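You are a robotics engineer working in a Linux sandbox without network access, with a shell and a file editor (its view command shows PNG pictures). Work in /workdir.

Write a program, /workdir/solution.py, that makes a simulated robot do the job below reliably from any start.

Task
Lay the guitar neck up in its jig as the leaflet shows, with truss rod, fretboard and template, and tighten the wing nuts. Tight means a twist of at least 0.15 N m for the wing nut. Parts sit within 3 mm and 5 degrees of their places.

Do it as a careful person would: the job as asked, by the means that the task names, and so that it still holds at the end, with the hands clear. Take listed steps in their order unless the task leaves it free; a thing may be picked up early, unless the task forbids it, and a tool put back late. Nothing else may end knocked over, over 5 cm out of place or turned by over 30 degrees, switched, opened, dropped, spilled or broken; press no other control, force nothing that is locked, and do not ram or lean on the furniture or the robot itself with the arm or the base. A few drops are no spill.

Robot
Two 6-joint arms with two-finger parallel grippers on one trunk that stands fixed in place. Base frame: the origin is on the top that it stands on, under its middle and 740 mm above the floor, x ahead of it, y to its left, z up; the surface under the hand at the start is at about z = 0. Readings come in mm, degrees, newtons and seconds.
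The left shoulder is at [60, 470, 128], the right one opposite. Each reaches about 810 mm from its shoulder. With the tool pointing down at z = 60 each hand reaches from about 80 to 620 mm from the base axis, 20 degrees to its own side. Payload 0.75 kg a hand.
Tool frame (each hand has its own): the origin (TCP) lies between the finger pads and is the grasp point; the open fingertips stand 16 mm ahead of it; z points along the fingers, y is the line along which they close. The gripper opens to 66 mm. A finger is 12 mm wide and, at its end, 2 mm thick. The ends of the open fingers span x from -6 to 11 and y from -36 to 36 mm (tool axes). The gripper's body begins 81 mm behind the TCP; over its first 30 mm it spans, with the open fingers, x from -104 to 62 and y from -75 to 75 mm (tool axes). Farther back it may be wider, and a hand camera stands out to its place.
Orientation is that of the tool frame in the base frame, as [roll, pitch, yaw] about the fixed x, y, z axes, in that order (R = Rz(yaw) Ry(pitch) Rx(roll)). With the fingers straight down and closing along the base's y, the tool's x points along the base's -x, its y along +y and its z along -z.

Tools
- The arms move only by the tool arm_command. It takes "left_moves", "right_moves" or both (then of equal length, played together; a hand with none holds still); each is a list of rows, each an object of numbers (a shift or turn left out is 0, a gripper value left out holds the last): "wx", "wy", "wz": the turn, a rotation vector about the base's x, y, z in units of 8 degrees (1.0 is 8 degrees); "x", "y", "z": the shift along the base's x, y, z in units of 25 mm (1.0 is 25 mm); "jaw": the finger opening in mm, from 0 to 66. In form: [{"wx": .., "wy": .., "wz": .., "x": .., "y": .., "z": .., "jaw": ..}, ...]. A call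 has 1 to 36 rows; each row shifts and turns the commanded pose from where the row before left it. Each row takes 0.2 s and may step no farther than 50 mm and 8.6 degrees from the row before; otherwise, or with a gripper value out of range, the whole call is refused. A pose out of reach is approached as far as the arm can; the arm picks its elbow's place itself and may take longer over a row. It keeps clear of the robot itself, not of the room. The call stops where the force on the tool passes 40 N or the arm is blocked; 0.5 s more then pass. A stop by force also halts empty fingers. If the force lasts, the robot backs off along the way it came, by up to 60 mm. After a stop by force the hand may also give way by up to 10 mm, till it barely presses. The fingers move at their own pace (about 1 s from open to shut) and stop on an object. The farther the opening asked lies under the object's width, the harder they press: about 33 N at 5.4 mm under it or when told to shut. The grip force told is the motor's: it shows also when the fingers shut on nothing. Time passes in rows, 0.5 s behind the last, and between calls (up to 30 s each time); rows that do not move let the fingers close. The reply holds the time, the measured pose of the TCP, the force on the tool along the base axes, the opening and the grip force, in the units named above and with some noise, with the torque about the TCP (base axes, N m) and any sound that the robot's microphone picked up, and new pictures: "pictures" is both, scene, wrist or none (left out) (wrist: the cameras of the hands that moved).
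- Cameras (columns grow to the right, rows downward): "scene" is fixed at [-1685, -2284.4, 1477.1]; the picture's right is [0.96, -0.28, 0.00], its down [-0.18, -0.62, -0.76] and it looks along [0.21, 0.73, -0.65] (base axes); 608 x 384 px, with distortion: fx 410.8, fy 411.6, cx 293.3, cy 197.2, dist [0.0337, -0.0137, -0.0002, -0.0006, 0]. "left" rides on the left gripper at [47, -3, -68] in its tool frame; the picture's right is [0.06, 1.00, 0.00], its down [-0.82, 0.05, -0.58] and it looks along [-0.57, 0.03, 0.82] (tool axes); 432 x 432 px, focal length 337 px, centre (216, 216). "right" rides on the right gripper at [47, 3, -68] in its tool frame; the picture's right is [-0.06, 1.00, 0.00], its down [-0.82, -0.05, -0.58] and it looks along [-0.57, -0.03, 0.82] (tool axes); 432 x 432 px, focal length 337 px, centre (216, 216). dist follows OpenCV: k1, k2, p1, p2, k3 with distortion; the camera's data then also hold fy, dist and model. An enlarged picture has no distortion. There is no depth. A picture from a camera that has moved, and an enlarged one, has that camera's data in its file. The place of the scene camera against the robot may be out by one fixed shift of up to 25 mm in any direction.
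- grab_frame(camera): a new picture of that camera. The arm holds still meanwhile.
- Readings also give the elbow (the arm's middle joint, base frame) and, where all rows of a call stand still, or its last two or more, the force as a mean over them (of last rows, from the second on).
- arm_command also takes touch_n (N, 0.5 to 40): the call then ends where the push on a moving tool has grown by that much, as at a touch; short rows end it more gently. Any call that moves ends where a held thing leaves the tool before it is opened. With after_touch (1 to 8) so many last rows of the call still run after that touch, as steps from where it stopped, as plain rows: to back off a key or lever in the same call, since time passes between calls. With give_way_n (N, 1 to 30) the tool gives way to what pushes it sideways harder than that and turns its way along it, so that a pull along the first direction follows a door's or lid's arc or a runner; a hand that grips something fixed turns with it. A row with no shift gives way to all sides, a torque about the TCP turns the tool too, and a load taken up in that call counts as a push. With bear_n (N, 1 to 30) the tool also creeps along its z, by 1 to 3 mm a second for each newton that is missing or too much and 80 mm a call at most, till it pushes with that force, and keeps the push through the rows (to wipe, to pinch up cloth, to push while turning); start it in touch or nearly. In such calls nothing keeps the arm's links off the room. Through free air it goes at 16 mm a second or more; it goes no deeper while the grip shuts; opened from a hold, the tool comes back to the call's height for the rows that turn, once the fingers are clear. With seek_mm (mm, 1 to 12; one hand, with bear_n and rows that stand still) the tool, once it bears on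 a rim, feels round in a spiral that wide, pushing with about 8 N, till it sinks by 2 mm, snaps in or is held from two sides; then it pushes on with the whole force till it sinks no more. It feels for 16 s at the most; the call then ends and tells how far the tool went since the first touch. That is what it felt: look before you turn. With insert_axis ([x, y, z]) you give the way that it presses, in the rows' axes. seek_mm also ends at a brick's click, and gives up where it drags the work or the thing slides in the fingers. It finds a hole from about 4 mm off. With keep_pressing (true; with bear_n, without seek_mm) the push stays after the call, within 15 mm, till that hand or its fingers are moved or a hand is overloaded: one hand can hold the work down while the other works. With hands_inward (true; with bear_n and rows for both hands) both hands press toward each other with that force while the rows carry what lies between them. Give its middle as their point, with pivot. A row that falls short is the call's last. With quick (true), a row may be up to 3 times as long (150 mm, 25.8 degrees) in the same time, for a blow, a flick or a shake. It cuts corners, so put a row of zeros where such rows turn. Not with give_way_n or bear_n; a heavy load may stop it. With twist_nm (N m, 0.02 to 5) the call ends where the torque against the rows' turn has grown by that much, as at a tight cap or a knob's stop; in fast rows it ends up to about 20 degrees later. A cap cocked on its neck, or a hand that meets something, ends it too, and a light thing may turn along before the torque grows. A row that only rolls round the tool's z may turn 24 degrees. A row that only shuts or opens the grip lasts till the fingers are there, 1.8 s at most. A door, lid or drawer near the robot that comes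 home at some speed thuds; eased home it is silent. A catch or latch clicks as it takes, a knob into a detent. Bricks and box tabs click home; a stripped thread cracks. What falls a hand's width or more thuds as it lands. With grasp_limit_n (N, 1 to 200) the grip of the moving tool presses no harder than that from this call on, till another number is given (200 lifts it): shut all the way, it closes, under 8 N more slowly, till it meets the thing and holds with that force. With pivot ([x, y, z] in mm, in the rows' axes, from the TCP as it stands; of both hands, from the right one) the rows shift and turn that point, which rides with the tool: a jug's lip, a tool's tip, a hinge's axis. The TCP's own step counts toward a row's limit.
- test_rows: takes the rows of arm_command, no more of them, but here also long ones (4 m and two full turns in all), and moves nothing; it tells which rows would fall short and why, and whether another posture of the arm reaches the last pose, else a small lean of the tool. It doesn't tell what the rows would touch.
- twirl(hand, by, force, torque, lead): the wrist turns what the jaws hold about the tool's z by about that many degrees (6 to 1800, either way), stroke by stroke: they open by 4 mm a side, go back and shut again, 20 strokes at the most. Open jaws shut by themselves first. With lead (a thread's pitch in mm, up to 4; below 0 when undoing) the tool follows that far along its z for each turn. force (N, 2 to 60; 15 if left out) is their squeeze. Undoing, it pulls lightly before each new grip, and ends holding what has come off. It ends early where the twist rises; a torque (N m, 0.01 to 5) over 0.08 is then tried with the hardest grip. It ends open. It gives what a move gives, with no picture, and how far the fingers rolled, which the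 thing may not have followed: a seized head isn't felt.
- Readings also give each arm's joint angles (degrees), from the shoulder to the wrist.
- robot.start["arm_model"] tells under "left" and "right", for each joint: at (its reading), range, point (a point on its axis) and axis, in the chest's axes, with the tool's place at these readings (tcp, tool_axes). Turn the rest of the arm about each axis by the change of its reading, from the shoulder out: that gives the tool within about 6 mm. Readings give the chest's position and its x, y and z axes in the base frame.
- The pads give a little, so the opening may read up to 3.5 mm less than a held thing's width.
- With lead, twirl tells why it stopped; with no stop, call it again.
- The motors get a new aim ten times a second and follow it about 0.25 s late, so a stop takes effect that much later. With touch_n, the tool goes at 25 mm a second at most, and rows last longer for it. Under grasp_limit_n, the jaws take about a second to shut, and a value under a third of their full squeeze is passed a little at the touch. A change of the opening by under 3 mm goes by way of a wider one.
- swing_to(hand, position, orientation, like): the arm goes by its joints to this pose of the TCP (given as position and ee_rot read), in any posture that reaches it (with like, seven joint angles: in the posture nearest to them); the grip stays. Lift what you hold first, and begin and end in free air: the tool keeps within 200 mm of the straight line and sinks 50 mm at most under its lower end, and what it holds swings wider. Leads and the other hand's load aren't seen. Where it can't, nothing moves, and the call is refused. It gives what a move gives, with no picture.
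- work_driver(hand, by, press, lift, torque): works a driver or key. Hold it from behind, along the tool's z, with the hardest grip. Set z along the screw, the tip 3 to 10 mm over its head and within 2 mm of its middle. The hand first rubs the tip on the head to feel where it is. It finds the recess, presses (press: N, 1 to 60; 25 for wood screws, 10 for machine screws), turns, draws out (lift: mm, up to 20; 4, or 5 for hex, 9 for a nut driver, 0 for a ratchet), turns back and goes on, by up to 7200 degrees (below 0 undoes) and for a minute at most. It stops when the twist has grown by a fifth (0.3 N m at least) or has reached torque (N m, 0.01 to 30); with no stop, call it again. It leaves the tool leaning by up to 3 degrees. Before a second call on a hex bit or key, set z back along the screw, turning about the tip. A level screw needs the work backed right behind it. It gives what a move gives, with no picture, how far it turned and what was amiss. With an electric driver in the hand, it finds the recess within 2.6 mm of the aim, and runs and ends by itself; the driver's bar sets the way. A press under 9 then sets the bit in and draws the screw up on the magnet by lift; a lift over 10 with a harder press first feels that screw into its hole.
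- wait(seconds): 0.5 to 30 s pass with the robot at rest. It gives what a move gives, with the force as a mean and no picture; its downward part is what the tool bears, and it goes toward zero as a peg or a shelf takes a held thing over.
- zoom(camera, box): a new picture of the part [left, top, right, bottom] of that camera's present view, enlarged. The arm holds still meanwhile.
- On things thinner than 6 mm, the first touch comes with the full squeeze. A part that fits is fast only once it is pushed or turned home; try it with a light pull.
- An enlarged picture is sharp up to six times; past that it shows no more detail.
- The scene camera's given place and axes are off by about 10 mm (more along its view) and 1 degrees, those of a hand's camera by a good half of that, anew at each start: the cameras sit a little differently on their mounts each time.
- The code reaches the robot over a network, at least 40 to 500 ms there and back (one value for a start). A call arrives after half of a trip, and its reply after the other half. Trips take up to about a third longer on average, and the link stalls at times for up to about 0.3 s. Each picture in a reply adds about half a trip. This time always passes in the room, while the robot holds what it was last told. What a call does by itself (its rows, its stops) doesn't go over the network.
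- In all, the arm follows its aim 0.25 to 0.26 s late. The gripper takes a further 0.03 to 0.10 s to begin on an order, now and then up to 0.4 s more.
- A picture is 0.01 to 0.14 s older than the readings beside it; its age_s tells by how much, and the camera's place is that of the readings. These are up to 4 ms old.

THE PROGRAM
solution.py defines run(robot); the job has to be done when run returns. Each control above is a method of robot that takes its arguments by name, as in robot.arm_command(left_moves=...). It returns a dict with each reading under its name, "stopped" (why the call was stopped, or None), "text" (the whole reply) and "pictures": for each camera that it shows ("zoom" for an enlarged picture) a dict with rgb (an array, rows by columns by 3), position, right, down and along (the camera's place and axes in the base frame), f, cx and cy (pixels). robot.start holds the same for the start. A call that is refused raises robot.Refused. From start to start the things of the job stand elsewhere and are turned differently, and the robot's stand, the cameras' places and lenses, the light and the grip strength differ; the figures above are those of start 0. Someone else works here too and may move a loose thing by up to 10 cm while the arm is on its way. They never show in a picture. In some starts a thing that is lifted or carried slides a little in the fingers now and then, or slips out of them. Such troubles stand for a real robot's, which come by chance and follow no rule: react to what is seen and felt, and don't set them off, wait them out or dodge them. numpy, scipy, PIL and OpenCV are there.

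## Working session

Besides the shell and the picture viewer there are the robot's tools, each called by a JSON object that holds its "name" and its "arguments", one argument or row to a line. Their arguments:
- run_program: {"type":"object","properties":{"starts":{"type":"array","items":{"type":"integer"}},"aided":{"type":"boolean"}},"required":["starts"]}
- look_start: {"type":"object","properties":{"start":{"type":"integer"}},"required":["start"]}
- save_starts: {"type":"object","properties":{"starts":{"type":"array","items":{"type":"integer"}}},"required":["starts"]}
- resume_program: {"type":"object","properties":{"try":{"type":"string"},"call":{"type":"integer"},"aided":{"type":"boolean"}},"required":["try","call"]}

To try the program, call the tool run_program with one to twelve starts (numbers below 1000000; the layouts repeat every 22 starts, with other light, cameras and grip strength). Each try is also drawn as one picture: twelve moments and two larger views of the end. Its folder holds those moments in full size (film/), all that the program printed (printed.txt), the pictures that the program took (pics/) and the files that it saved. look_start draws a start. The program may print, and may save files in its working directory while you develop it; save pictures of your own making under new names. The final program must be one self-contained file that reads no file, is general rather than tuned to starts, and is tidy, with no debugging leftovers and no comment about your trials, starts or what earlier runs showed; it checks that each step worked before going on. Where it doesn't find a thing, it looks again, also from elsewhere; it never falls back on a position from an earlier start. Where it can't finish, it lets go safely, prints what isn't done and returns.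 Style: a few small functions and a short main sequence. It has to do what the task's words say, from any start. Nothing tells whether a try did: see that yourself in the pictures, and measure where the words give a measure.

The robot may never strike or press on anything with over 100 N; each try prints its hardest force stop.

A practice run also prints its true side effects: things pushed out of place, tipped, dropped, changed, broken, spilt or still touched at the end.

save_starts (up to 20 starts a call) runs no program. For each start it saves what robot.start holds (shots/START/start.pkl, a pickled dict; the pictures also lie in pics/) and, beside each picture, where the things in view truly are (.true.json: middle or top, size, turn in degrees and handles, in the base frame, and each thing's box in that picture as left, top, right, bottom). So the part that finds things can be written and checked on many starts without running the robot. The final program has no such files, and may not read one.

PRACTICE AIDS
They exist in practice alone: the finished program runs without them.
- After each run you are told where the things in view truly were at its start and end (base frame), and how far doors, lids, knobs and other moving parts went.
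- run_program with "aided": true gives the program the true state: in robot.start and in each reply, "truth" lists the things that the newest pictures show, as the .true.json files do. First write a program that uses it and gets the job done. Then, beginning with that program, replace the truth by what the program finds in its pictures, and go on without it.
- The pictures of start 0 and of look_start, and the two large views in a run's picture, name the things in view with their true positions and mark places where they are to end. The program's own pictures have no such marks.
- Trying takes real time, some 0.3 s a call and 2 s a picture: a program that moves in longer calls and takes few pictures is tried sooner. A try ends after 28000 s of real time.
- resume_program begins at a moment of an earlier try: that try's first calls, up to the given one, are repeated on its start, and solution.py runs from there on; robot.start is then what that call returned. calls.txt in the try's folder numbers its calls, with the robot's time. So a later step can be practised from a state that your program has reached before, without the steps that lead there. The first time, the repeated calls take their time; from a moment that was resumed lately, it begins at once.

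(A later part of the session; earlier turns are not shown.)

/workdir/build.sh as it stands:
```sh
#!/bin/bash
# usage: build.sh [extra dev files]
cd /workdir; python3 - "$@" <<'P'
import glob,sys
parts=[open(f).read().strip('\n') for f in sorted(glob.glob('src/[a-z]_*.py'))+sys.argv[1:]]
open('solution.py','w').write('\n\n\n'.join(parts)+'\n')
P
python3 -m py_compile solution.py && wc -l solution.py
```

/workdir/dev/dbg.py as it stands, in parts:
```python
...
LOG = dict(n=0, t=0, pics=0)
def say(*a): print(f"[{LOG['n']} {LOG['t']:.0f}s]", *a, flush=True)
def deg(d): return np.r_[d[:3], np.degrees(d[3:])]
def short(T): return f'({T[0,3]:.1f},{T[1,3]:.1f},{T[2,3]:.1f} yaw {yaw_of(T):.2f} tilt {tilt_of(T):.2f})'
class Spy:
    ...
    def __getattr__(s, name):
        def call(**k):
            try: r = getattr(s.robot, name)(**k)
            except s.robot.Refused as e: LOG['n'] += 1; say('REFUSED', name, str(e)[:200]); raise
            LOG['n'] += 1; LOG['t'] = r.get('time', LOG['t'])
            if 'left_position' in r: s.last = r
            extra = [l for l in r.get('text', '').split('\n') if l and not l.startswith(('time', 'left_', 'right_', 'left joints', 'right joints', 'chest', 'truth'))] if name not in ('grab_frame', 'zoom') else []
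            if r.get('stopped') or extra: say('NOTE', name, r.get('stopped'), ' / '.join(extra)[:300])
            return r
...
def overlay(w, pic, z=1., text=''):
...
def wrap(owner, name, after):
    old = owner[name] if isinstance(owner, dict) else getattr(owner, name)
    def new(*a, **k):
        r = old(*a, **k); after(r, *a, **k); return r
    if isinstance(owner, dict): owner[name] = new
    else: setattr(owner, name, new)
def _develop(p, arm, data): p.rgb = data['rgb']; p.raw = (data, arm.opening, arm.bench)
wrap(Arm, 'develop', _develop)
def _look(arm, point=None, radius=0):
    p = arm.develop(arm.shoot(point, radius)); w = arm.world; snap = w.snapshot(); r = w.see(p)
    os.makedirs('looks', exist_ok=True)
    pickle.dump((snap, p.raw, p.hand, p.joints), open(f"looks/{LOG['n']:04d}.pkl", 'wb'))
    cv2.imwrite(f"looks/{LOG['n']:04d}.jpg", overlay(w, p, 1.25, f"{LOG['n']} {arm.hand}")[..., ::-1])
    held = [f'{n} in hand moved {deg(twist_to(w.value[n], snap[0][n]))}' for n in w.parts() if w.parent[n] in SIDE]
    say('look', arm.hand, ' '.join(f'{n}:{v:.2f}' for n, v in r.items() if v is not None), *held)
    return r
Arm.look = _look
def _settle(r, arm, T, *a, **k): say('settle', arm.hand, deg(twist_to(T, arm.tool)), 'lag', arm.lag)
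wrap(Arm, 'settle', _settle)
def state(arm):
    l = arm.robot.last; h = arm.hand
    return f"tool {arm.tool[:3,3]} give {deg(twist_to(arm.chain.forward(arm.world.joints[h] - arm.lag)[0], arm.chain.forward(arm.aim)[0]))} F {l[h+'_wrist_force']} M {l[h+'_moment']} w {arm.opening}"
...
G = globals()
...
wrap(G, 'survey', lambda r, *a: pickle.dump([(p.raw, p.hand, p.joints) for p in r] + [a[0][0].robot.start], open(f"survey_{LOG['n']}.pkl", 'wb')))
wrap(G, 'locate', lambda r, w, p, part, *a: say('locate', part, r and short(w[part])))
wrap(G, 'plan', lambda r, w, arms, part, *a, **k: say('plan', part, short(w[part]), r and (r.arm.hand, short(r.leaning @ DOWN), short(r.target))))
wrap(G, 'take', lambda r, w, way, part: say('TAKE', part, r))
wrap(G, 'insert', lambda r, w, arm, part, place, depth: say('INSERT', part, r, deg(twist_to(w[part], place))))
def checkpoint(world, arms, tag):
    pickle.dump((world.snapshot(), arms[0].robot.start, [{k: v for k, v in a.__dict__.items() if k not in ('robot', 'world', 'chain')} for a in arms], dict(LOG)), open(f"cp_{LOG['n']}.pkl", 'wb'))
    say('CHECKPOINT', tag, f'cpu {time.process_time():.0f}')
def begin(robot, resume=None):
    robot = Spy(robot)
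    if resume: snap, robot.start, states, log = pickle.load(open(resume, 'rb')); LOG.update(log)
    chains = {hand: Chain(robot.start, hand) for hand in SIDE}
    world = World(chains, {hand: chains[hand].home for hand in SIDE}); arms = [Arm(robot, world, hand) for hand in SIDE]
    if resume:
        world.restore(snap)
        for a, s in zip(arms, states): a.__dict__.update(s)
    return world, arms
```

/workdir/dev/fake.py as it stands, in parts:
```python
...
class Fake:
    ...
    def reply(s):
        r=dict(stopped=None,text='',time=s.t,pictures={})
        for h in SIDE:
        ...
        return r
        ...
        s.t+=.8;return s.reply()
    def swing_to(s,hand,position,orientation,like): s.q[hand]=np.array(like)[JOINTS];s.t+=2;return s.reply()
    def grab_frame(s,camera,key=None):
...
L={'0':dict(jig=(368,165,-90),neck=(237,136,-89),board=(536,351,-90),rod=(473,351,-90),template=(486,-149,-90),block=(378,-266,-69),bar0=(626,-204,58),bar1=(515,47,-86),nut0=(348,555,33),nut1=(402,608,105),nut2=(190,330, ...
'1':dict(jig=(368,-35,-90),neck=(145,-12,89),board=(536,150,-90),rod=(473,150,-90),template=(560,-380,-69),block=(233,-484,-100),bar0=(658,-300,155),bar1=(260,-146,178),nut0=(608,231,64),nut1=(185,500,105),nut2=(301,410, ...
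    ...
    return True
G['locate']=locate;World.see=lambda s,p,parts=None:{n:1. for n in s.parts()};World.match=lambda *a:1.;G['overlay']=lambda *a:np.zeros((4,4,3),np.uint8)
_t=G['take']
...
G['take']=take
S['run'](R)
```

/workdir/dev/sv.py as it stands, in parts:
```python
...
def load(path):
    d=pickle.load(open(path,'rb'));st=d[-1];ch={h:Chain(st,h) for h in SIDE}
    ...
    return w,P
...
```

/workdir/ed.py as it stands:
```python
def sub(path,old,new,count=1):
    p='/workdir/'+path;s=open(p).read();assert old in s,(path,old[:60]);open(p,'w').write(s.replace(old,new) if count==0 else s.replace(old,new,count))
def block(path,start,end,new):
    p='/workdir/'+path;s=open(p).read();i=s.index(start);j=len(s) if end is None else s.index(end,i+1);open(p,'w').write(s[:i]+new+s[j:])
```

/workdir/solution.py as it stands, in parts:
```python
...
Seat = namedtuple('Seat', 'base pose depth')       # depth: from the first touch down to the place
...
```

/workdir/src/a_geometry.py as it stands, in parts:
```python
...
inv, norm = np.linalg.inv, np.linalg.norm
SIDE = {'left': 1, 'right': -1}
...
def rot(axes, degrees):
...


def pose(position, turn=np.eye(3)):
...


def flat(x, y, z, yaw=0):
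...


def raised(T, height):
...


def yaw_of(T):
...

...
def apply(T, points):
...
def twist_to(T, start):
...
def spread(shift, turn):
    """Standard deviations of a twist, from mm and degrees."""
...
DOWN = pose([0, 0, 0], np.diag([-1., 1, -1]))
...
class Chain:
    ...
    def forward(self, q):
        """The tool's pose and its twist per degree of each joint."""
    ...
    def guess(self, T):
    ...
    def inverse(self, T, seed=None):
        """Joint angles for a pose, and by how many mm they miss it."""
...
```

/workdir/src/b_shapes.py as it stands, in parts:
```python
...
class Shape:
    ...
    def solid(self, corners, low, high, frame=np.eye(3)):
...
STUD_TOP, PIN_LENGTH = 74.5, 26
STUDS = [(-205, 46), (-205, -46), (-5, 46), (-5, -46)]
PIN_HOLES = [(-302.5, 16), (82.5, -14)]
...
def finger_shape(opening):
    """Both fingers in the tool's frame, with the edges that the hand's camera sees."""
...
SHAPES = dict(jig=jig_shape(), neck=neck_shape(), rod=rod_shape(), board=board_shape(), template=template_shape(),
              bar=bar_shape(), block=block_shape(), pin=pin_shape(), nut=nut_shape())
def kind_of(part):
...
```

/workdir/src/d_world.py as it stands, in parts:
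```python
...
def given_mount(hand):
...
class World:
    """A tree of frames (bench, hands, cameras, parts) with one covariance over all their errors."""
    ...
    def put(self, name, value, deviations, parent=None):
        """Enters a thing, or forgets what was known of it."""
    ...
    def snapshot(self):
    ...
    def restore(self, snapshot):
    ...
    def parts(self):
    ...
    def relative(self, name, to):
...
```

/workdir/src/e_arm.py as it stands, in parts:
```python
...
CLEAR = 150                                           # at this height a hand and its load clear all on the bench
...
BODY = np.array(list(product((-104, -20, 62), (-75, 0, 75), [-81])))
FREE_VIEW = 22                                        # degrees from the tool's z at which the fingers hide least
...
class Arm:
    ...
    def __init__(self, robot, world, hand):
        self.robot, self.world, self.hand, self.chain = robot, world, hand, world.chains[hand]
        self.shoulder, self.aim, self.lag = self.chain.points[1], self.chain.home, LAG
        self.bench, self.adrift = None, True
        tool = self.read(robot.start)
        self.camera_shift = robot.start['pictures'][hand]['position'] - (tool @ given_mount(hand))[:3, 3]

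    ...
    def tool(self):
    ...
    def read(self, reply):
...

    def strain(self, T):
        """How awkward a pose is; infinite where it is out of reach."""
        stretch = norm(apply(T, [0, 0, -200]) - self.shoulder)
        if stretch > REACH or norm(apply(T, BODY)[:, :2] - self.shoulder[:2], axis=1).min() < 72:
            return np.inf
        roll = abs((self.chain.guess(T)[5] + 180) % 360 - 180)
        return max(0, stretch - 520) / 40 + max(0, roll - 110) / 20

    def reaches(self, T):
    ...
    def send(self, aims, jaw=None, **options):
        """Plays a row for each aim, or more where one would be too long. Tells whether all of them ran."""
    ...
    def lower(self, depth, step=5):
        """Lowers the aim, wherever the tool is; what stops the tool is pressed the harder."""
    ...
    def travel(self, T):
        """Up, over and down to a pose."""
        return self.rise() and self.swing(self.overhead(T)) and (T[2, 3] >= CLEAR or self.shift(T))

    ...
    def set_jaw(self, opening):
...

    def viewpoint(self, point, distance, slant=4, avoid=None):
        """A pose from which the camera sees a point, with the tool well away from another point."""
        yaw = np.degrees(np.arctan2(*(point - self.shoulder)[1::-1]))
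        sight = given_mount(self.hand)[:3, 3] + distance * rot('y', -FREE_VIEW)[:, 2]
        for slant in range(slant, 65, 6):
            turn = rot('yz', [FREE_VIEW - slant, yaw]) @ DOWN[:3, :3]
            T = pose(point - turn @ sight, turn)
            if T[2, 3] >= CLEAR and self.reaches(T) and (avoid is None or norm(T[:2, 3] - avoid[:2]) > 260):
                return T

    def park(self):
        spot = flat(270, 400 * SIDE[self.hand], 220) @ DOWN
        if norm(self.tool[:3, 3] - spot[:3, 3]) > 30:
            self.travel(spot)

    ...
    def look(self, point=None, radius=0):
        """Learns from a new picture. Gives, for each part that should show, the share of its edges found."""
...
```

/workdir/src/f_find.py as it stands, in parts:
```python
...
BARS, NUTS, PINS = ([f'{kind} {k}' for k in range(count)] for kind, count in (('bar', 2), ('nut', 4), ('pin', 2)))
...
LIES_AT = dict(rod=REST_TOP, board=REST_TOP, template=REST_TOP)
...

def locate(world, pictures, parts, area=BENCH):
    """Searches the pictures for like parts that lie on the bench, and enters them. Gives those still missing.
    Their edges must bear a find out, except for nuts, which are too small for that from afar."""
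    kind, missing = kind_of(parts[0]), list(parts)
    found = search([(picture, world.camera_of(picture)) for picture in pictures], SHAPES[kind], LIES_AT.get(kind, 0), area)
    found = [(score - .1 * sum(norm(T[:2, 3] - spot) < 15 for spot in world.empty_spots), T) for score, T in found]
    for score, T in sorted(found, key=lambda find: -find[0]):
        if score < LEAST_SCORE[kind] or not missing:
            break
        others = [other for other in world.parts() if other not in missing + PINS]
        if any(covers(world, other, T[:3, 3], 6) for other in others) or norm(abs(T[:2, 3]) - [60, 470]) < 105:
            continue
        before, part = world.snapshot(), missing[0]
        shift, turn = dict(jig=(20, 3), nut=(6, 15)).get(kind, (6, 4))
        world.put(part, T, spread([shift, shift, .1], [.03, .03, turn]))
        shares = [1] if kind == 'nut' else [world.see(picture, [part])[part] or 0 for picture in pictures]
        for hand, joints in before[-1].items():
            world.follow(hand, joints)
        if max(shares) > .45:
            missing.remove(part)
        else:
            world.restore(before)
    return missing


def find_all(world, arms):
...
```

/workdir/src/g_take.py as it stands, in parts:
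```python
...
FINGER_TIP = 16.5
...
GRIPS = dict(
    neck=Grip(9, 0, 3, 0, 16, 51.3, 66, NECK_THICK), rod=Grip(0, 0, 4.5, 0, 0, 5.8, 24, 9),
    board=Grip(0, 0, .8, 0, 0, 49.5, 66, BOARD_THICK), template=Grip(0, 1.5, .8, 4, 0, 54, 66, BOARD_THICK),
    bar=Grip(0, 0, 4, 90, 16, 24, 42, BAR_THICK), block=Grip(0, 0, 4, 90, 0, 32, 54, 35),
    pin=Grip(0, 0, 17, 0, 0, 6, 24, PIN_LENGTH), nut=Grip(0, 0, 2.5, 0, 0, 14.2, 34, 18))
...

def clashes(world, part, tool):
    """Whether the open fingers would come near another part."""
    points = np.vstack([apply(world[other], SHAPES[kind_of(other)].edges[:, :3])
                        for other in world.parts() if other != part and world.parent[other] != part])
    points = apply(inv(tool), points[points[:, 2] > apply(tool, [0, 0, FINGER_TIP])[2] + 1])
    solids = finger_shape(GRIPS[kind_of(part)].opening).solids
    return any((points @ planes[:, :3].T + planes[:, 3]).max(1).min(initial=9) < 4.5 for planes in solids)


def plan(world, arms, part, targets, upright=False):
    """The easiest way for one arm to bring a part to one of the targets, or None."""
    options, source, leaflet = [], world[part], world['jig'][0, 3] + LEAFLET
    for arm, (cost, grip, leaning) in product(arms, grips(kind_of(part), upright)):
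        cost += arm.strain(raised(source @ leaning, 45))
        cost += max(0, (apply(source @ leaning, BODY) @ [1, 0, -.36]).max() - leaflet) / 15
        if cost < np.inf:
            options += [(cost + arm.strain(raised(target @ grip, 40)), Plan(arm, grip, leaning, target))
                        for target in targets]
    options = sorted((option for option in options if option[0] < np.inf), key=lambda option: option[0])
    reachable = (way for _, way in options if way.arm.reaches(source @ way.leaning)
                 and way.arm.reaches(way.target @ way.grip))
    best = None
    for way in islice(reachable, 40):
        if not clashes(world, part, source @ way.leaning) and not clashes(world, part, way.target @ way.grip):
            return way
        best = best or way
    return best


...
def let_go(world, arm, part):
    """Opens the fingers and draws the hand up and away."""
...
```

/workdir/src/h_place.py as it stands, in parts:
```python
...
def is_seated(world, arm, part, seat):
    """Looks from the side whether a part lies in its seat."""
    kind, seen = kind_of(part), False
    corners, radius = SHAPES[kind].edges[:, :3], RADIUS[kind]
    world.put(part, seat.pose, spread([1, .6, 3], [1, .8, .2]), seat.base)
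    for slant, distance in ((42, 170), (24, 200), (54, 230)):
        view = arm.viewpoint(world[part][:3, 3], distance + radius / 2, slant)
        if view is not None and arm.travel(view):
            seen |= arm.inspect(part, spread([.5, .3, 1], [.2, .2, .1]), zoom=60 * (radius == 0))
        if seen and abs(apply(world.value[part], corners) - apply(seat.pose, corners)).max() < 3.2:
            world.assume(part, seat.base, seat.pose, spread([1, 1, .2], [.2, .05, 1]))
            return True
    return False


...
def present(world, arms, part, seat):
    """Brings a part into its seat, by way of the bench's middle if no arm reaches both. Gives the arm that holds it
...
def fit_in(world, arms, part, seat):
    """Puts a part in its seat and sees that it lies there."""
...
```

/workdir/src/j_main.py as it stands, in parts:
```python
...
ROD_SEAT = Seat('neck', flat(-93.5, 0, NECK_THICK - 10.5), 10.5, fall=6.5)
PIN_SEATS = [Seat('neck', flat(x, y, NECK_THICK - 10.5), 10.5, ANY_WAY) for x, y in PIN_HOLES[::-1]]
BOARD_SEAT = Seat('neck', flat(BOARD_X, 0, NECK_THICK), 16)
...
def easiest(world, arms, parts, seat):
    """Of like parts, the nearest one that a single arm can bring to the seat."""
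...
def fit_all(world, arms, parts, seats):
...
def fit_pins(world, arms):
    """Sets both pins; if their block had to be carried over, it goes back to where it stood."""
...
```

```bash
cd /workdir && python3 - <<'E'
from ed import *
sub('src/f_find.py',"""        shift, turn = dict(jig""","""        if part in world.parts() and kind == 'block' and abs(yaw_of(inv(world[part]) @ T)) > 90:
            T = T @ flat(0, 0, 0, 180)
        shift, turn = dict(jig""")
sub('src/e_arm.py',"""    def strain(self, T):
        \"\"\"How awkward a pose is; infinite where it is out of reach.\"\"\"""","""    def strain(self, T, wound=False):
        \"\"\"How awkward a pose is; infinite where it is out of reach. A wound wrist is ready for a long clockwise turn.\"\"\"""")
sub('src/e_arm.py',"""        roll = abs((self.chain.guess(T)[5] + 180) % 360 - 180)
        return max(0, stretch - 520) / 40 + max(0, roll - 110) / 20
""","""        roll = (self.chain.guess(T)[5] + 180) % 360 - 180
        return max(0, stretch - 520) / 40 + (abs(roll + 130 * self.clockwise) if wound else max(0, abs(roll) - 110)) / 20
""")
sub('src/e_arm.py',"        self.bench, self.adrift = None, True\n","        self.bench, self.adrift, self.clockwise = None, True, np.sign(self.chain.axes[5] @ self.chain.tool[:3, 2])\n")
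sub('src/g_take.py',"arm.strain(raised(target @ grip, 40)), Plan","arm.strain(raised(target @ grip, 30), upright), Plan")
block('dev/dbg.py',"def _look(","def _settle(",'''NAMES = dict(neck='routed neck', rod='truss rod', board='drilled', template='peghead', bar='clamp bar', block='pin block', pin='locating', nut='wing nut')
def true_of(arm, part):
    c = arm.world[part][:3, 3]; ts = [t for t in LOG.get('truth') or [] if t['name'].startswith(NAMES[kind_of(part)])]
    if not ts: return ''
    t = min(ts, key=lambda t: norm(np.array(t['centre']) - c)); return f"TRUE {part} {t['centre']} yaw {t['yaw']} tilt {t['tilt']} z {t['foot_top_z']} est {short(arm.world[part])}"
def _see(w, picture, parts=None):
    if not getattr(picture, 'fresh', False): return _old_see(w, picture, parts)
    snap = w.snapshot(); r = _old_see(w, picture, parts); tag = f"{LOG['n']:04d}"
    os.makedirs('looks', exist_ok=True)
    if parts is None: pickle.dump((snap, picture.raw, picture.hand, picture.joints), open(f"looks/{tag}.pkl", 'wb'))
    cv2.imwrite(f"looks/{tag}.jpg", overlay(w, picture, 1.25, f"{LOG['n']} {picture.hand}")[..., ::-1])
    held = [f'{n} in hand moved {deg(twist_to(w.value[n], snap[0][n]))}' for n in w.parts() if w.parent[n] in SIDE]
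    say('look' if parts is None else 'relook', picture.hand, ' '.join(f'{n}:{v:.2f}' for n, v in r.items() if v is not None), *held)
    return r
_old_see = World.see; World.see = _see
def _unfresh(old):
    def new(world, pictures, *a):
        for p in pictures: p.fresh = False
        if len(pictures) == 1: os.makedirs('looks', exist_ok=True); pickle.dump((world.snapshot(), pictures[0].raw, pictures[0].hand, pictures[0].joints), open(f"looks/{LOG['n']:04d}.pkl", 'wb')); cv2.imwrite(f"looks/{LOG['n']:04d}.jpg", pictures[0].rgb[::-1, ::-1, ::-1])
        return old(world, pictures, *a)
    return new
locate = _unfresh(locate)
wrap(Arm, 'inspect', lambda r, arm, part, *a, **k: LOG.get('truth') and say('   ', true_of(arm, part)))
''')
sub('dev/dbg.py',"p.raw = (data, arm.opening, arm.bench)","p.raw = (data, arm.opening, arm.bench); p.fresh = True")
sub('dev/dbg.py',"            if 'left_position' in r: s.last = r\n","            if 'left_position' in r: s.last = r\n            if r.get('truth'): LOG['truth'] = r['truth']\n")
sub('dev/dbg.py',"lambda r, w, p, part, *a: say('locate', part, r and short(w[part])))","lambda r, w, p, parts, *a: say('locate', *[f'{n} {short(w[n])}' for n in parts if n not in r], 'MISSING' * bool(r), *r))")
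sub('dev/dbg.py',"lambda r, w, arm, part, place, depth: say('INSERT', part, r, deg(twist_to(w[part], place))))","""lambda r, w, arm, part, seat: say('INSERT', part, r, deg(twist_to(w.relative(part, seat.base)[0], seat.pose))))
wrap(Arm, 'lift', lambda r, arm, d, **k: say(f'lift {d:.1f}', state(arm)))
_assume = World.assume
def assume(w, name, to, T, dev):
    if to not in SIDE: say('found at', name, deg(twist_to(w.relative(name, to)[0], T)))
    _assume(w, name, to, T, dev)
World.assume = assume
wrap(G, 'is_seated', lambda r, w, arm, part, seat: say('SEATED', part, r, deg(twist_to(w.value[part], seat.pose))))
wrap(G, 'fit_in', lambda r, w, arms, part, seat: checkpoint(w, arms, part))
wrap(G, 'set_down', lambda r, w, arms, part, places: checkpoint(w, arms, 'SET DOWN ' + part + short(w[part])))
wrap(G, 'find_all', lambda r, w, arms: checkpoint(w, arms, 'survey'))
wrap(G, 'recover', lambda r, w, arms, arm, part: say('RECOVERED', part))""")
sub('dev/dbg.py',"dict(LOG)), open","dict(LOG), arms[0].world.homes), open")
sub('dev/dbg.py',"    if resume: snap, robot.start, states, log = pickle.load(open(resume, 'rb')); LOG.update(log)\n","    if resume: snap, robot.start, states, log, homes = pickle.load(open(resume, 'rb')); LOG.update(log)\n    pickle.dump([robot.start], open('start.pkl', 'wb'))\n")
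sub('dev/dbg.py',"        world.restore(snap)\n","        world.restore(snap); world.homes = homes\n")
open('/workdir/dev/x2.py','w').write('''NUT_SEATS = [Seat('jig', flat(x, y, STUD_TOP - 2), 2, ANY_WAY) for x, y in STUDS]
def rstate(arm): return state(arm) + f' roll {arm.world.joints[arm.hand][5]:.1f} aim {arm.aim[5]:.1f}'
def roll(arm, angle, sink=0, **options):
    q = arm.chain.inverse(raised(arm.chain.forward(arm.aim)[0], -sink), arm.aim)[0]; q[5] += angle * arm.clockwise
    r = arm.send([q], **options); say(f'roll {angle:.0f}', options, rstate(arm)); return r
def give(arm): return arm.chain.forward(arm.world.joints[arm.hand] - arm.lag)[0][2, 3] - arm.chain.forward(arm.aim)[0][2, 3]
def peek(arm, part):
    arm.look(arm.world[part][:3, 3], 45); say('   ', true_of(arm, part))
def nut_test(world, arms, part, seat, mode):
    arm, seat = present(world, arms, part, seat); checkpoint(world, arms, 'nut over stud')
    peek(arm, part); arm.lower(max(0, 3 - give(arm))); peek(arm, part); z0 = arm.tool[2, 3]
    if mode == 'twirl':
        for by, torque in ((720, .3), (1800, .3), (1800, .3)):
            r = arm.robot.twirl(hand=arm.hand, by=by, force=15, torque=torque, lead=1); arm.read(r); say('TWIRL', r['text'][-500:], rstate(arm)); peek(arm, part)
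    else:
        roll(arm, 130, .3); peek(arm, part); roll(arm, 130, .3); peek(arm, part)
        arm.lower(-max(0, give(arm)))
        for k in range(34):
            arm.set_jaw(44)
            if arm.adrift: arm.aim[5] = arm.world.joints[arm.hand][5]
            roll(arm, -180, quick=True)
            if k % 4 == 0: peek(arm, part)
            arm.set_jaw(0)
            if not roll(arm, 180, .5, quick=True, twist_nm=.25): break
        peek(arm, part)
        for twist in (.25, .5): roll(arm, 30, twist_nm=twist); peek(arm, part)
        arm.set_jaw(44); peek(arm, part)
    let_go(world, arm, part); arm.look(); checkpoint(world, arms, 'nut done')
def which(robot):
    return min(range(22), key=lambda s: norm(np.subtract(STARTS[s], robot.start['left_position'])))
def run(robot):
    world, arms = begin(robot); s = which(robot); say('start', s)
    try:
        find_all(world, arms)
        fit_in(world, arms, 'neck', NECK_SEAT)
        if s > 1: fit_in(world, arms, 'rod', ROD_SEAT); fit_pins(world, arms)
        fit_in(world, arms, 'board', BOARD_SEAT)
        if s > 1: fit_in(world, arms, 'template', TEMPLATE_SEAT)
        fit_all(world, arms, BARS, BAR_SEATS[:1 + (s > 1)])
        nuts = list(NUTS)
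        for seat, mode in zip(NUT_SEATS, {0: ['own'], 1: ['twirl', 'own']}.get(s, [])):
            part = easiest(world, arms, nuts, seat); nuts.remove(part); nut_test(world, arms, part, seat, mode)
    except Exception: traceback.print_exc()
''')
import pickle
open('/workdir/dev/starts.py','w').write('STARTS = '+str([list(map(float,pickle.load(open(f'/workdir/shots/{s}/start.pkl','rb'))['left_position'])) for s in range(22)])+'\n')
block('dev/fake.py',"def locate(","G['locate']","""def locate(w,p,parts,*a,**k):
    for part in parts:
        if part not in w.parts(): x,y,a=L[part.replace(' ','')];w.put(part,flat(x,y,LIES_AT.get(part,0),a),spread(1,1))
    return []
""")
sub('dev/fake.py',"    def swing_to(","    def twirl(s,**k): return s.reply()\n    def swing_to(")
sub('dev/fake.py',"S['run'](R)","if len(sys.argv)>2: G['which']=lambda r:int(sys.argv[2])\nS['run'](R)")
E
cat dev/starts.py | cut -c1-300; ./build.sh dev/dbg.py dev/starts.py dev/x2.py && export OMP_NUM_THREADS=1 && (python3 dev/fake.py 0 1 > /tmp/o1 2>&1 & python3 dev/fake.py 1 2 > /tmp/o2 2>&1; wait); grep -E "plan|CHECK|FAKE|Error|File|REFUSED" /tmp/o1 /tmp/o2 | cut -c1-220; tail -n 5 /tmp/o1
```

```text
STARTS = [[319.4, 151.6, 268.1], [347.5, 233.0, 239.7], [330.2, 124.7, 238.6], [266.9, 111.0, 289.2], [286.5, 30.2, 237.5], [324.0, 140.5, 238.5], [309.4, 170.5, 239.5], [339.6, 285.9, 240.4], [346.8, 61.9, 238.0], [282.2, 61.7, 267.9], [345.9, 68.8, 237.7], [346.5, 63.0, 237.5], [390.3, 623.1, 252.
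1488 solution.py
/tmp/o1:[22 34s] CHECKPOINT survey cpu 4
/tmp/o1:[22 34s] plan neck (237.0,136.0,0.0 yaw -89.00 tilt 0.00) ('left', '(25.0,0.0,19.5 yaw 0.00 tilt 0.00)', '(368.0,162.6,17.8 yaw -90.00 tilt 0.00)')
/tmp/o1:[47 75s] CHECKPOINT neck cpu 6
/tmp/o1:[47 75s] plan board (536.0,351.0,12.0 yaw -90.00 tilt 0.00) ('left', '(0.0,0.0,17.3 yaw 0.00 tilt 0.00)', '(368.0,255.6,39.6 yaw -90.00 tilt 0.00)')
/tmp/o1:[73 119s] CHECKPOINT board cpu 8
/tmp/o1:[73 119s] plan bar 0 (626.0,-204.0,0.0 yaw 58.00 tilt 0.00) None
/tmp/o1:[73 119s] plan bar 1 (515.0,47.0,0.0 yaw -86.00 tilt 0.00) ('left', '(-0.0,-5.6,20.8 yaw 90.00 tilt 20.00)', '(368.0,370.0,45.6 yaw -90.00 tilt 0.00)')
/tmp/o1:[73 119s] plan bar 1 (515.0,47.0,0.0 yaw -86.00 tilt 0.00) ('left', '(-0.0,-5.6,20.8 yaw 90.00 tilt 20.00)', '(368.0,370.0,45.6 yaw -90.00 tilt 0.00)')
/tmp/o1:[100 164s] CHECKPOINT bar 1 cpu 13
/tmp/o1:[100 164s] plan nut 0 (348.0,555.0,0.0 yaw 33.00 tilt 0.00) ('left', '(0.0,0.0,19.0 yaw 0.00 tilt 0.00)', '(414.0,370.0,72.5 yaw 120.00 tilt 0.00)')
/tmp/o1:[100 164s] plan nut 1 (402.0,608.0,0.0 yaw 105.00 tilt 0.00) ('left', '(0.0,0.0,19.0 yaw 180.00 tilt 0.00)', '(414.0,370.0,72.5 yaw -60.00 tilt 0.00)')
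/tmp/o1:[100 164s] plan nut 2 (190.0,330.0,0.0 yaw 0.00 tilt 0.00) ('left', '(0.0,0.0,19.0 yaw 0.00 tilt 0.00)', '(414.0,370.0,72.5 yaw 120.00 tilt 0.00)')
/tmp/o1:[100 164s] plan nut 3 (75.0,620.0,0.0 yaw 40.00 tilt 0.00) None
/tmp/o1:[100 164s] plan nut 0 (348.0,555.0,0.0 yaw 33.00 tilt 0.00) ('left', '(0.0,0.0,19.0 yaw 0.00 tilt 0.00)', '(414.0,370.0,72.5 yaw 120.00 tilt 0.00)')
/tmp/o1:[117 192s] CHECKPOINT nut over stud cpu 15
/tmp/o1:[130 204s] CHECKPOINT nut done cpu 16
/tmp/o1:[130 204s] plan nut 1 (402.0,608.0,0.0 yaw 105.00 tilt 0.00) ('left', '(0.0,0.0,19.0 yaw 0.00 tilt 0.00)', '(322.0,370.0,72.5 yaw 120.00 tilt 0.00)')
/tmp/o1:[130 204s] plan nut 2 (190.0,330.0,0.0 yaw 0.00 tilt 0.00) ('left', '(0.0,0.0,19.0 yaw 0.00 tilt 0.00)', '(322.0,370.0,72.5 yaw 120.00 tilt 0.00)')
/tmp/o1:[130 204s] plan nut 3 (75.0,620.0,0.0 yaw 40.00 tilt 0.00) None
/tmp/o1:[130 204s] plan nut 2 (190.0,330.0,0.0 yaw 0.00 tilt 0.00) ('left', '(0.0,0.0,19.0 yaw 0.00 tilt 0.00)', '(322.0,370.0,72.5 yaw 120.00 tilt 0.00)')
/tmp/o1:[147 232s] CHECKPOINT nut over stud cpu 18
/tmp/o1:FAKE miss 0.00015794864501313203 [  20.87   -5.71  128.9     0.03   56.78 -179.19]
/tmp/o1:FAKE miss 0.0 [  20.87   -5.71  128.9     0.03   56.78 -179.19]
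/tmp/o1:FAKE miss 0.0 [  20.87   -5.71  128.9     0.03   56.78 -179.19]
/tmp/o1:FAKE miss 0.0 [  20.87   -5.71  128.9     0.03   56.78 -179.19]
/tmp/o1:FAKE miss 0.0 [  20.87   -5.71  128.9     0.03   56.78 -179.19]
/tmp/o1:FAKE miss 2.4243854501844952e-05 [  20.78   -6.06  128.49   -0.02   56.91 -179.27]
/tmp/o1:FAKE miss 9.559326854656185e-05 [  20.61   -6.77  127.67   -0.13   57.16 -179.43]
/tmp/o1:FAKE miss 0.0002277805359694379 [  20.6    -7.94  126.55   -0.14   59.37 -179.44]
/tmp/o1:FAKE miss 0.0002330275120637586 [  20.6    -9.07  125.37   -0.14   61.67 -179.44]
/tmp/o1:FAKE miss 0.00023114615403172433 [  20.6   -10.12  124.13   -0.14   63.95 -179.44]
/tmp/o1:FAKE miss 0.00014132809570727083 [  20.6   -10.88  123.08   -0.14   65.77 -179.44]
/tmp/o1:FAKE miss 3.735794718249192e-05 [  20.6   -11.26  122.56   -0.14   66.67 -179.44]
/tmp/o1:FAKE miss 0.00011391810704999401 [  20.4   -12.05  121.63   -0.27   66.96 -179.62]
/tmp/o1:FAKE miss 0.0009669873254792655 [  20.32  -13.39  119.16   -0.31   70.19 -179.7 ]
/tmp/o1:FAKE miss 0.00016919433168660923 [  20.32  -13.95  117.81   -0.31   72.12 -179.71]
/tmp/o1:[311 549s] CHECKPOINT nut done cpu 29
/tmp/o2:[22 34s] CHECKPOINT survey cpu 4
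/tmp/o2:[22 34s] plan neck (145.0,-12.0,0.0 yaw 89.00 tilt 0.00) ('right', '(25.0,0.0,19.5 yaw 0.00 tilt 0.00)', '(368.0,-37.4,17.8 yaw -90.00 tilt 0.00)')
/tmp/o2:[48 84s] CHECKPOINT neck cpu 7
/tmp/o2:[48 84s] plan rod (473.0,150.0,12.0 yaw -90.00 tilt 0.00) ('left', '(0.0,0.0,21.0 yaw 0.00 tilt 0.00)', '(368.0,56.1,29.1 yaw -90.00 tilt 0.00)')
/tmp/o2:[73 126s] CHECKPOINT rod cpu 9
/tmp/o2:[73 126s] plan pin 0 (254.7,-487.8,9.0 yaw -100.00 tilt 0.00) ('right', '(0.0,0.0,33.5 yaw 0.00 tilt 0.00)', '(354.0,-119.9,29.1 yaw -60.00 tilt 0.00)')
/tmp/o2:[95 164s] plan pin 0 (354.0,-119.9,29.1 yaw -60.00 tilt 0.00) ('right', '(0.0,0.0,33.5 yaw 0.00 tilt 0.00)', '(354.0,-119.9,29.1 yaw -60.00 tilt 0.00)')
/tmp/o2:[116 198s] plan pin 0 (354.0,-119.9,29.1 yaw -60.00 tilt 0.00) ('right', '(0.0,0.0,33.5 yaw 0.00 tilt 0.00)', '(354.0,-119.9,29.1 yaw -60.00 tilt 0.00)')
/tmp/o2:[137 232s] plan pin 0 (354.0,-119.9,29.1 yaw -60.00 tilt 0.00) ('right', '(0.0,0.0,33.5 yaw 0.00 tilt 0.00)', '(354.0,-119.9,29.1 yaw -60.00 tilt 0.00)')
/tmp/o2:  File "/workdir/solution.py", line 1481, in run
/tmp/o2:  File "/workdir/solution.py", line 1334, in fit_pins
/tmp/o2:  File "/workdir/solution.py", line 1374, in new
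/tmp/o2:  File "/workdir/solution.py", line 1301, in fit_in
[309 548s] lift 45.0 tool [328.11 369.66 125.12] give [-0.02  0.01 -0.   -0.    0.    0.  ] F [0, 0, 0] M [0, 0, 0] w 34
FAKE miss 0.00011391810704999401 [  20.4   -12.05  121.63   -0.27   66.96 -179.62]
FAKE miss 0.0009669873254792655 [  20.32  -13.39  119.16   -0.31   70.19 -179.7 ]
FAKE miss 0.00016919433168660923 [  20.32  -13.95  117.81   -0.31   72.12 -179.71]
[311 549s] CHECKPOINT nut done cpu 29
```

```bash
cd /workdir && python3 - <<'E'
from ed import *
block('src/e_arm.py',"    def viewpoint(","    def park(",'''    def viewpoint(self, point, distance, slant=4, avoid=None):
        """A pose from which the camera sees a point, if it can at that slant, with the tool well away from avoid."""
        yaw = np.degrees(np.arctan2(*(point - self.shoulder)[1::-1]))
        for slant in sorted(range(4, 65, 6), key=lambda angle: abs(angle - slant)):
            turn = rot('yz', [FREE_VIEW - slant, yaw]) @ DOWN[:3, :3]
            sight, nearest = turn @ rot('y', -FREE_VIEW)[:, 2], point - turn @ given_mount(self.hand)[:3, 3]
            T = pose(nearest - sight * max(distance, (nearest[2] - CLEAR) / sight[2]), turn)
            if self.reaches(T) and (avoid is None or norm(T[:2, 3] - avoid[:2]) > 260):
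                return T

''')
sub('src/e_arm.py',"(nearest[2] - CLEAR) / sight[2])","(nearest[2] - CLEAR) / sight[2])")
sub('src/e_arm.py',"(T[2, 3] >= CLEAR or self.shift(T))","(T[2, 3] > CLEAR - 1 or self.shift(T))")
sub('src/h_place.py',"((42, 170), (24, 200), (54, 230))","((40, 170), (22, 200), (52, 230))")
sub('dev/x2.py',"roll(arm, 130, .3); peek(arm, part); roll(arm, 130, .3)","roll(arm, 100, .3); peek(arm, part); roll(arm, 110, .3)")
E
./build.sh dev/dbg.py dev/starts.py dev/x2.py && export OMP_NUM_THREADS=1 && (python3 dev/fake.py 0 2 > /tmp/o1 2>&1 & python3 dev/fake.py 1 2 > /tmp/o2 2>&1; wait); grep -E "plan|CHECK|FAKE|Error|File|REFUSED|Trouble" /tmp/o1 /tmp/o2 | cut -c6-220
```

```text
1488 solution.py
o1:[22 34s] CHECKPOINT survey cpu 4
o1:[22 34s] plan neck (237.0,136.0,0.0 yaw -89.00 tilt 0.00) ('left', '(25.0,0.0,19.5 yaw 0.00 tilt 0.00)', '(368.0,162.6,17.8 yaw -90.00 tilt 0.00)')
o1:[47 75s] CHECKPOINT neck cpu 6
o1:[47 75s] plan rod (473.0,351.0,12.0 yaw -90.00 tilt 0.00) ('left', '(0.0,0.0,21.0 yaw 0.00 tilt 0.00)', '(368.0,256.1,29.1 yaw -90.00 tilt 0.00)')
o1:[71 116s] CHECKPOINT rod cpu 9
o1:[71 116s] plan pin 0 (398.5,-258.1,9.0 yaw -69.00 tilt 0.00) ('right', '(-4.9,-2.8,33.8 yaw 30.00 tilt 20.00)', '(354.0,80.1,29.1 yaw 30.00 tilt 0.00)')
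o1:[96 157s] CHECKPOINT pin 0 cpu 11
o1:[96 157s] plan pin 1 (357.5,-273.9,9.0 yaw -69.00 tilt 0.00) None
o1:[96 157s] plan block (378.0,-266.0,0.0 yaw -69.00 tilt 0.00) ('right', '(0.0,0.0,20.5 yaw 90.00 tilt 0.00)', '(200.0,0.0,0.0 yaw 0.00 tilt 0.00)')
o1:[114 188s] CHECKPOINT SET DOWN block(200.0,-0.0,0.0 yaw 0.00 tilt 0.00) cpu 15
o1:[114 188s] plan pin 1 (200.0,-22.0,9.0 yaw 0.00 tilt 0.00) ('left', '(0.0,0.0,33.5 yaw 0.00 tilt 0.00)', '(384.0,465.1,29.1 yaw -90.00 tilt 0.00)')
o1:[138 228s] CHECKPOINT pin 1 cpu 19
o1:[138 228s] plan block (200.0,-0.0,0.0 yaw 0.00 tilt 0.00) ('right', '(0.0,0.0,20.5 yaw 90.00 tilt 0.00)', '(378.0,-266.0,0.0 yaw -69.00 tilt 0.00)')
o1:[157 261s] CHECKPOINT SET DOWN block(378.0,-266.0,0.0 yaw -69.00 tilt 0.00) cpu 20
o1:[157 261s] plan board (536.0,351.0,12.0 yaw -90.00 tilt 0.00) ('left', '(0.0,0.0,17.3 yaw 0.00 tilt 0.00)', '(368.0,255.6,39.6 yaw -90.00 tilt 0.00)')
o1:[183 304s] CHECKPOINT board cpu 23
o1:[183 304s] plan template (486.0,-149.0,12.0 yaw -90.00 tilt 0.00) ('right', '(0.0,1.5,17.3 yaw -176.00 tilt 0.00)', '(368.0,-66.9,33.6 yaw -90.00 tilt 0.00)')
o1:[206 343s] CHECKPOINT template cpu 24
o1:[206 343s] plan bar 0 (626.0,-204.0,0.0 yaw 58.00 tilt 0.00) None
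o1:[206 343s] plan bar 1 (515.0,47.0,0.0 yaw -86.00 tilt 0.00) ('left', '(-0.0,-5.6,20.8 yaw 90.00 tilt 20.00)', '(368.0,370.0,45.6 yaw -90.00 tilt 0.00)')
o1:[206 343s] plan bar 1 (515.0,47.0,0.0 yaw -86.00 tilt 0.00) ('left', '(-0.0,-5.6,20.8 yaw 90.00 tilt 20.00)', '(368.0,370.0,45.6 yaw -90.00 tilt 0.00)')
o1:[233 388s] CHECKPOINT bar 1 cpu 28
o1:[233 388s] plan bar 0 (626.0,-204.0,0.0 yaw 58.00 tilt 0.00) None
o1:[233 388s] plan bar 0 (626.0,-204.0,0.0 yaw 58.00 tilt 0.00) None
o1:[233 388s] plan bar 0 (626.0,-204.0,0.0 yaw 58.00 tilt 0.00) ('right', '(0.0,8.2,20.3 yaw 90.00 tilt 30.00)', '(200.0,0.0,0.0 yaw 90.00 tilt 0.00)')
o1:[252 420s] CHECKPOINT SET DOWN bar 0(200.0,0.0,0.0 yaw 90.00 tilt 0.00) cpu 32
o1:[252 420s] plan bar 0 (200.0,0.0,0.0 yaw 90.00 tilt 0.00) ('left', '(0.0,0.0,20.5 yaw 90.00 tilt 0.00)', '(368.0,170.0,45.6 yaw -90.00 tilt 0.00)')
o1:[279 465s] CHECKPOINT bar 0 cpu 36
o2:[22 34s] CHECKPOINT survey cpu 4
o2:[22 34s] plan neck (145.0,-12.0,0.0 yaw 89.00 tilt 0.00) ('right', '(25.0,0.0,19.5 yaw 0.00 tilt 0.00)', '(368.0,-37.4,17.8 yaw -90.00 tilt 0.00)')
o2:[48 84s] CHECKPOINT neck cpu 7
o2:[48 84s] plan rod (473.0,150.0,12.0 yaw -90.00 tilt 0.00) ('left', '(0.0,0.0,21.0 yaw 0.00 tilt 0.00)', '(368.0,56.1,29.1 yaw -90.00 tilt 0.00)')
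o2:[73 126s] CHECKPOINT rod cpu 9
o2:[73 126s] plan pin 0 (254.7,-487.8,9.0 yaw -100.00 tilt 0.00) ('right', '(0.0,0.0,33.5 yaw 0.00 tilt 0.00)', '(354.0,-119.9,29.1 yaw -60.00 tilt 0.00)')
o2:[97 166s] CHECKPOINT pin 0 cpu 13
o2:[97 166s] plan pin 1 (211.3,-480.2,9.0 yaw -100.00 tilt 0.00) None
o2:[97 166s] plan block (233.0,-484.0,0.0 yaw -100.00 tilt 0.00) ('right', '(0.0,0.0,20.5 yaw 90.00 tilt 0.00)', '(200.0,0.0,0.0 yaw 0.00 tilt 0.00)')
o2:[115 197s] CHECKPOINT SET DOWN block(200.0,-0.0,0.0 yaw 0.00 tilt 0.00) cpu 16
o2:[115 197s] plan pin 1 (200.0,-22.0,9.0 yaw 0.00 tilt 0.00) ('left', '(0.0,0.0,33.5 yaw 0.00 tilt 0.00)', '(384.0,265.1,29.1 yaw -90.00 tilt 0.00)')
o2:[139 236s] CHECKPOINT pin 1 cpu 20
o2:[139 236s] plan block (200.0,-0.0,0.0 yaw 0.00 tilt 0.00) ('right', '(0.0,0.0,20.5 yaw 90.00 tilt 0.00)', '(233.0,-484.0,0.0 yaw -100.00 tilt 0.00)')
o2:[158 269s] CHECKPOINT SET DOWN block(233.0,-484.0,0.0 yaw -100.00 tilt 0.00) cpu 22
o2:[158 269s] plan board (536.0,150.0,12.0 yaw -90.00 tilt 0.00) ('left', '(0.0,0.0,17.3 yaw 0.00 tilt 0.00)', '(368.0,55.6,39.6 yaw -90.00 tilt 0.00)')
o2:[184 313s] CHECKPOINT board cpu 23
o2:[184 313s] plan template (560.0,-380.0,12.0 yaw -69.00 tilt 0.00) ('right', '(0.0,1.5,17.3 yaw -176.00 tilt 0.00)', '(368.0,-266.9,33.6 yaw -90.00 tilt 0.00)')
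o2:[207 351s] CHECKPOINT template cpu 25
o2:[207 351s] plan bar 0 (658.0,-300.0,0.0 yaw 155.00 tilt 0.00) None
o2:[207 351s] plan bar 1 (260.0,-146.0,0.0 yaw 178.00 tilt 0.00) ('left', '(-0.0,-5.6,20.8 yaw 90.00 tilt 20.00)', '(368.0,170.0,45.6 yaw -90.00 tilt 0.00)')
o2:[207 351s] plan bar 1 (260.0,-146.0,0.0 yaw 178.00 tilt 0.00) ('left', '(-0.0,-5.6,20.8 yaw 90.00 tilt 20.00)', '(368.0,170.0,45.6 yaw -90.00 tilt 0.00)')
o2:[234 396s] CHECKPOINT bar 1 cpu 30
o2:[234 396s] plan bar 0 (658.0,-300.0,0.0 yaw 155.00 tilt 0.00) ('right', '(0.0,5.6,20.8 yaw -90.00 tilt 20.00)', '(368.0,-30.0,45.6 yaw 90.00 tilt 0.00)')
o2:[234 396s] plan bar 0 (658.0,-300.0,0.0 yaw 155.00 tilt 0.00) ('right', '(0.0,5.6,20.8 yaw -90.00 tilt 20.00)', '(368.0,-30.0,45.6 yaw 90.00 tilt 0.00)')
o2:[261 441s] CHECKPOINT bar 0 cpu 33
```

```bash
cd /workdir && python3 - <<'E'
from ed import *
sub('src/j_main.py',"for x, y in PIN_HOLES[::-1]]","for x, y in PIN_HOLES]")
block('src/g_take.py',"def clashes(","def plan(",'''def clashes(world, part, tool):
    """Whether the open gripper would come near another part."""
    points = np.vstack([apply(world[other], SHAPES[kind_of(other)].edges[:, :3])
                        for other in world.parts() if other != part and world.parent[other] != part])
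    points = apply(inv(tool), points[points[:, 2] > apply(tool, [0, 0, FINGER_TIP])[2] + 1])
    gripper = finger_shape(GRIPS[kind_of(part)].opening)
    gripper.solid(BODY[:, :2], -111, -81)
    return any((points @ planes[:, :3].T + planes[:, 3]).max(1).min(initial=9) < 4.5 for planes in gripper.solids)


''')
E
./build.sh dev/dbg.py dev/starts.py dev/x2.py && export OMP_NUM_THREADS=1 && (python3 dev/fake.py 0 1 > /tmp/o1 2>&1 & python3 dev/fake.py 1 2 > /tmp/o2 2>&1; wait); grep -E "FAKE|Error|File|REFUSED|Trouble|CHECK" /tmp/o1 /tmp/o2 | cut -c6-120
```

```text
1489 solution.py
o1:[22 34s] CHECKPOINT survey cpu 3
o1:[47 75s] CHECKPOINT neck cpu 7
o1:[73 119s] CHECKPOINT board cpu 9
o1:[100 164s] CHECKPOINT bar 1 cpu 12
o1:[117 192s] CHECKPOINT nut over stud cpu 14
o1:[130 204s] CHECKPOINT nut done cpu 14
o1:[147 232s] CHECKPOINT nut over stud cpu 16
o1:[311 548s] CHECKPOINT nut done cpu 27
o2:[22 34s] CHECKPOINT survey cpu 3
o2:[48 84s] CHECKPOINT neck cpu 7
o2:[73 126s] CHECKPOINT rod cpu 9
o2:[92 159s] CHECKPOINT SET DOWN block(200.0,-0.0,0.0 yaw 0.00 tilt 0.00) cpu 12
o2:[116 199s] CHECKPOINT pin 0 cpu 14
o2:[140 238s] CHECKPOINT pin 1 cpu 18
o2:[158 269s] CHECKPOINT SET DOWN block(233.0,-484.0,0.0 yaw -100.00 tilt 0.00) cpu 19
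o2:[184 313s] CHECKPOINT board cpu 22
o2:[207 351s] CHECKPOINT template cpu 23
o2:[234 396s] CHECKPOINT bar 1 cpu 28
o2:[261 441s] CHECKPOINT bar 0 cpu 31
```

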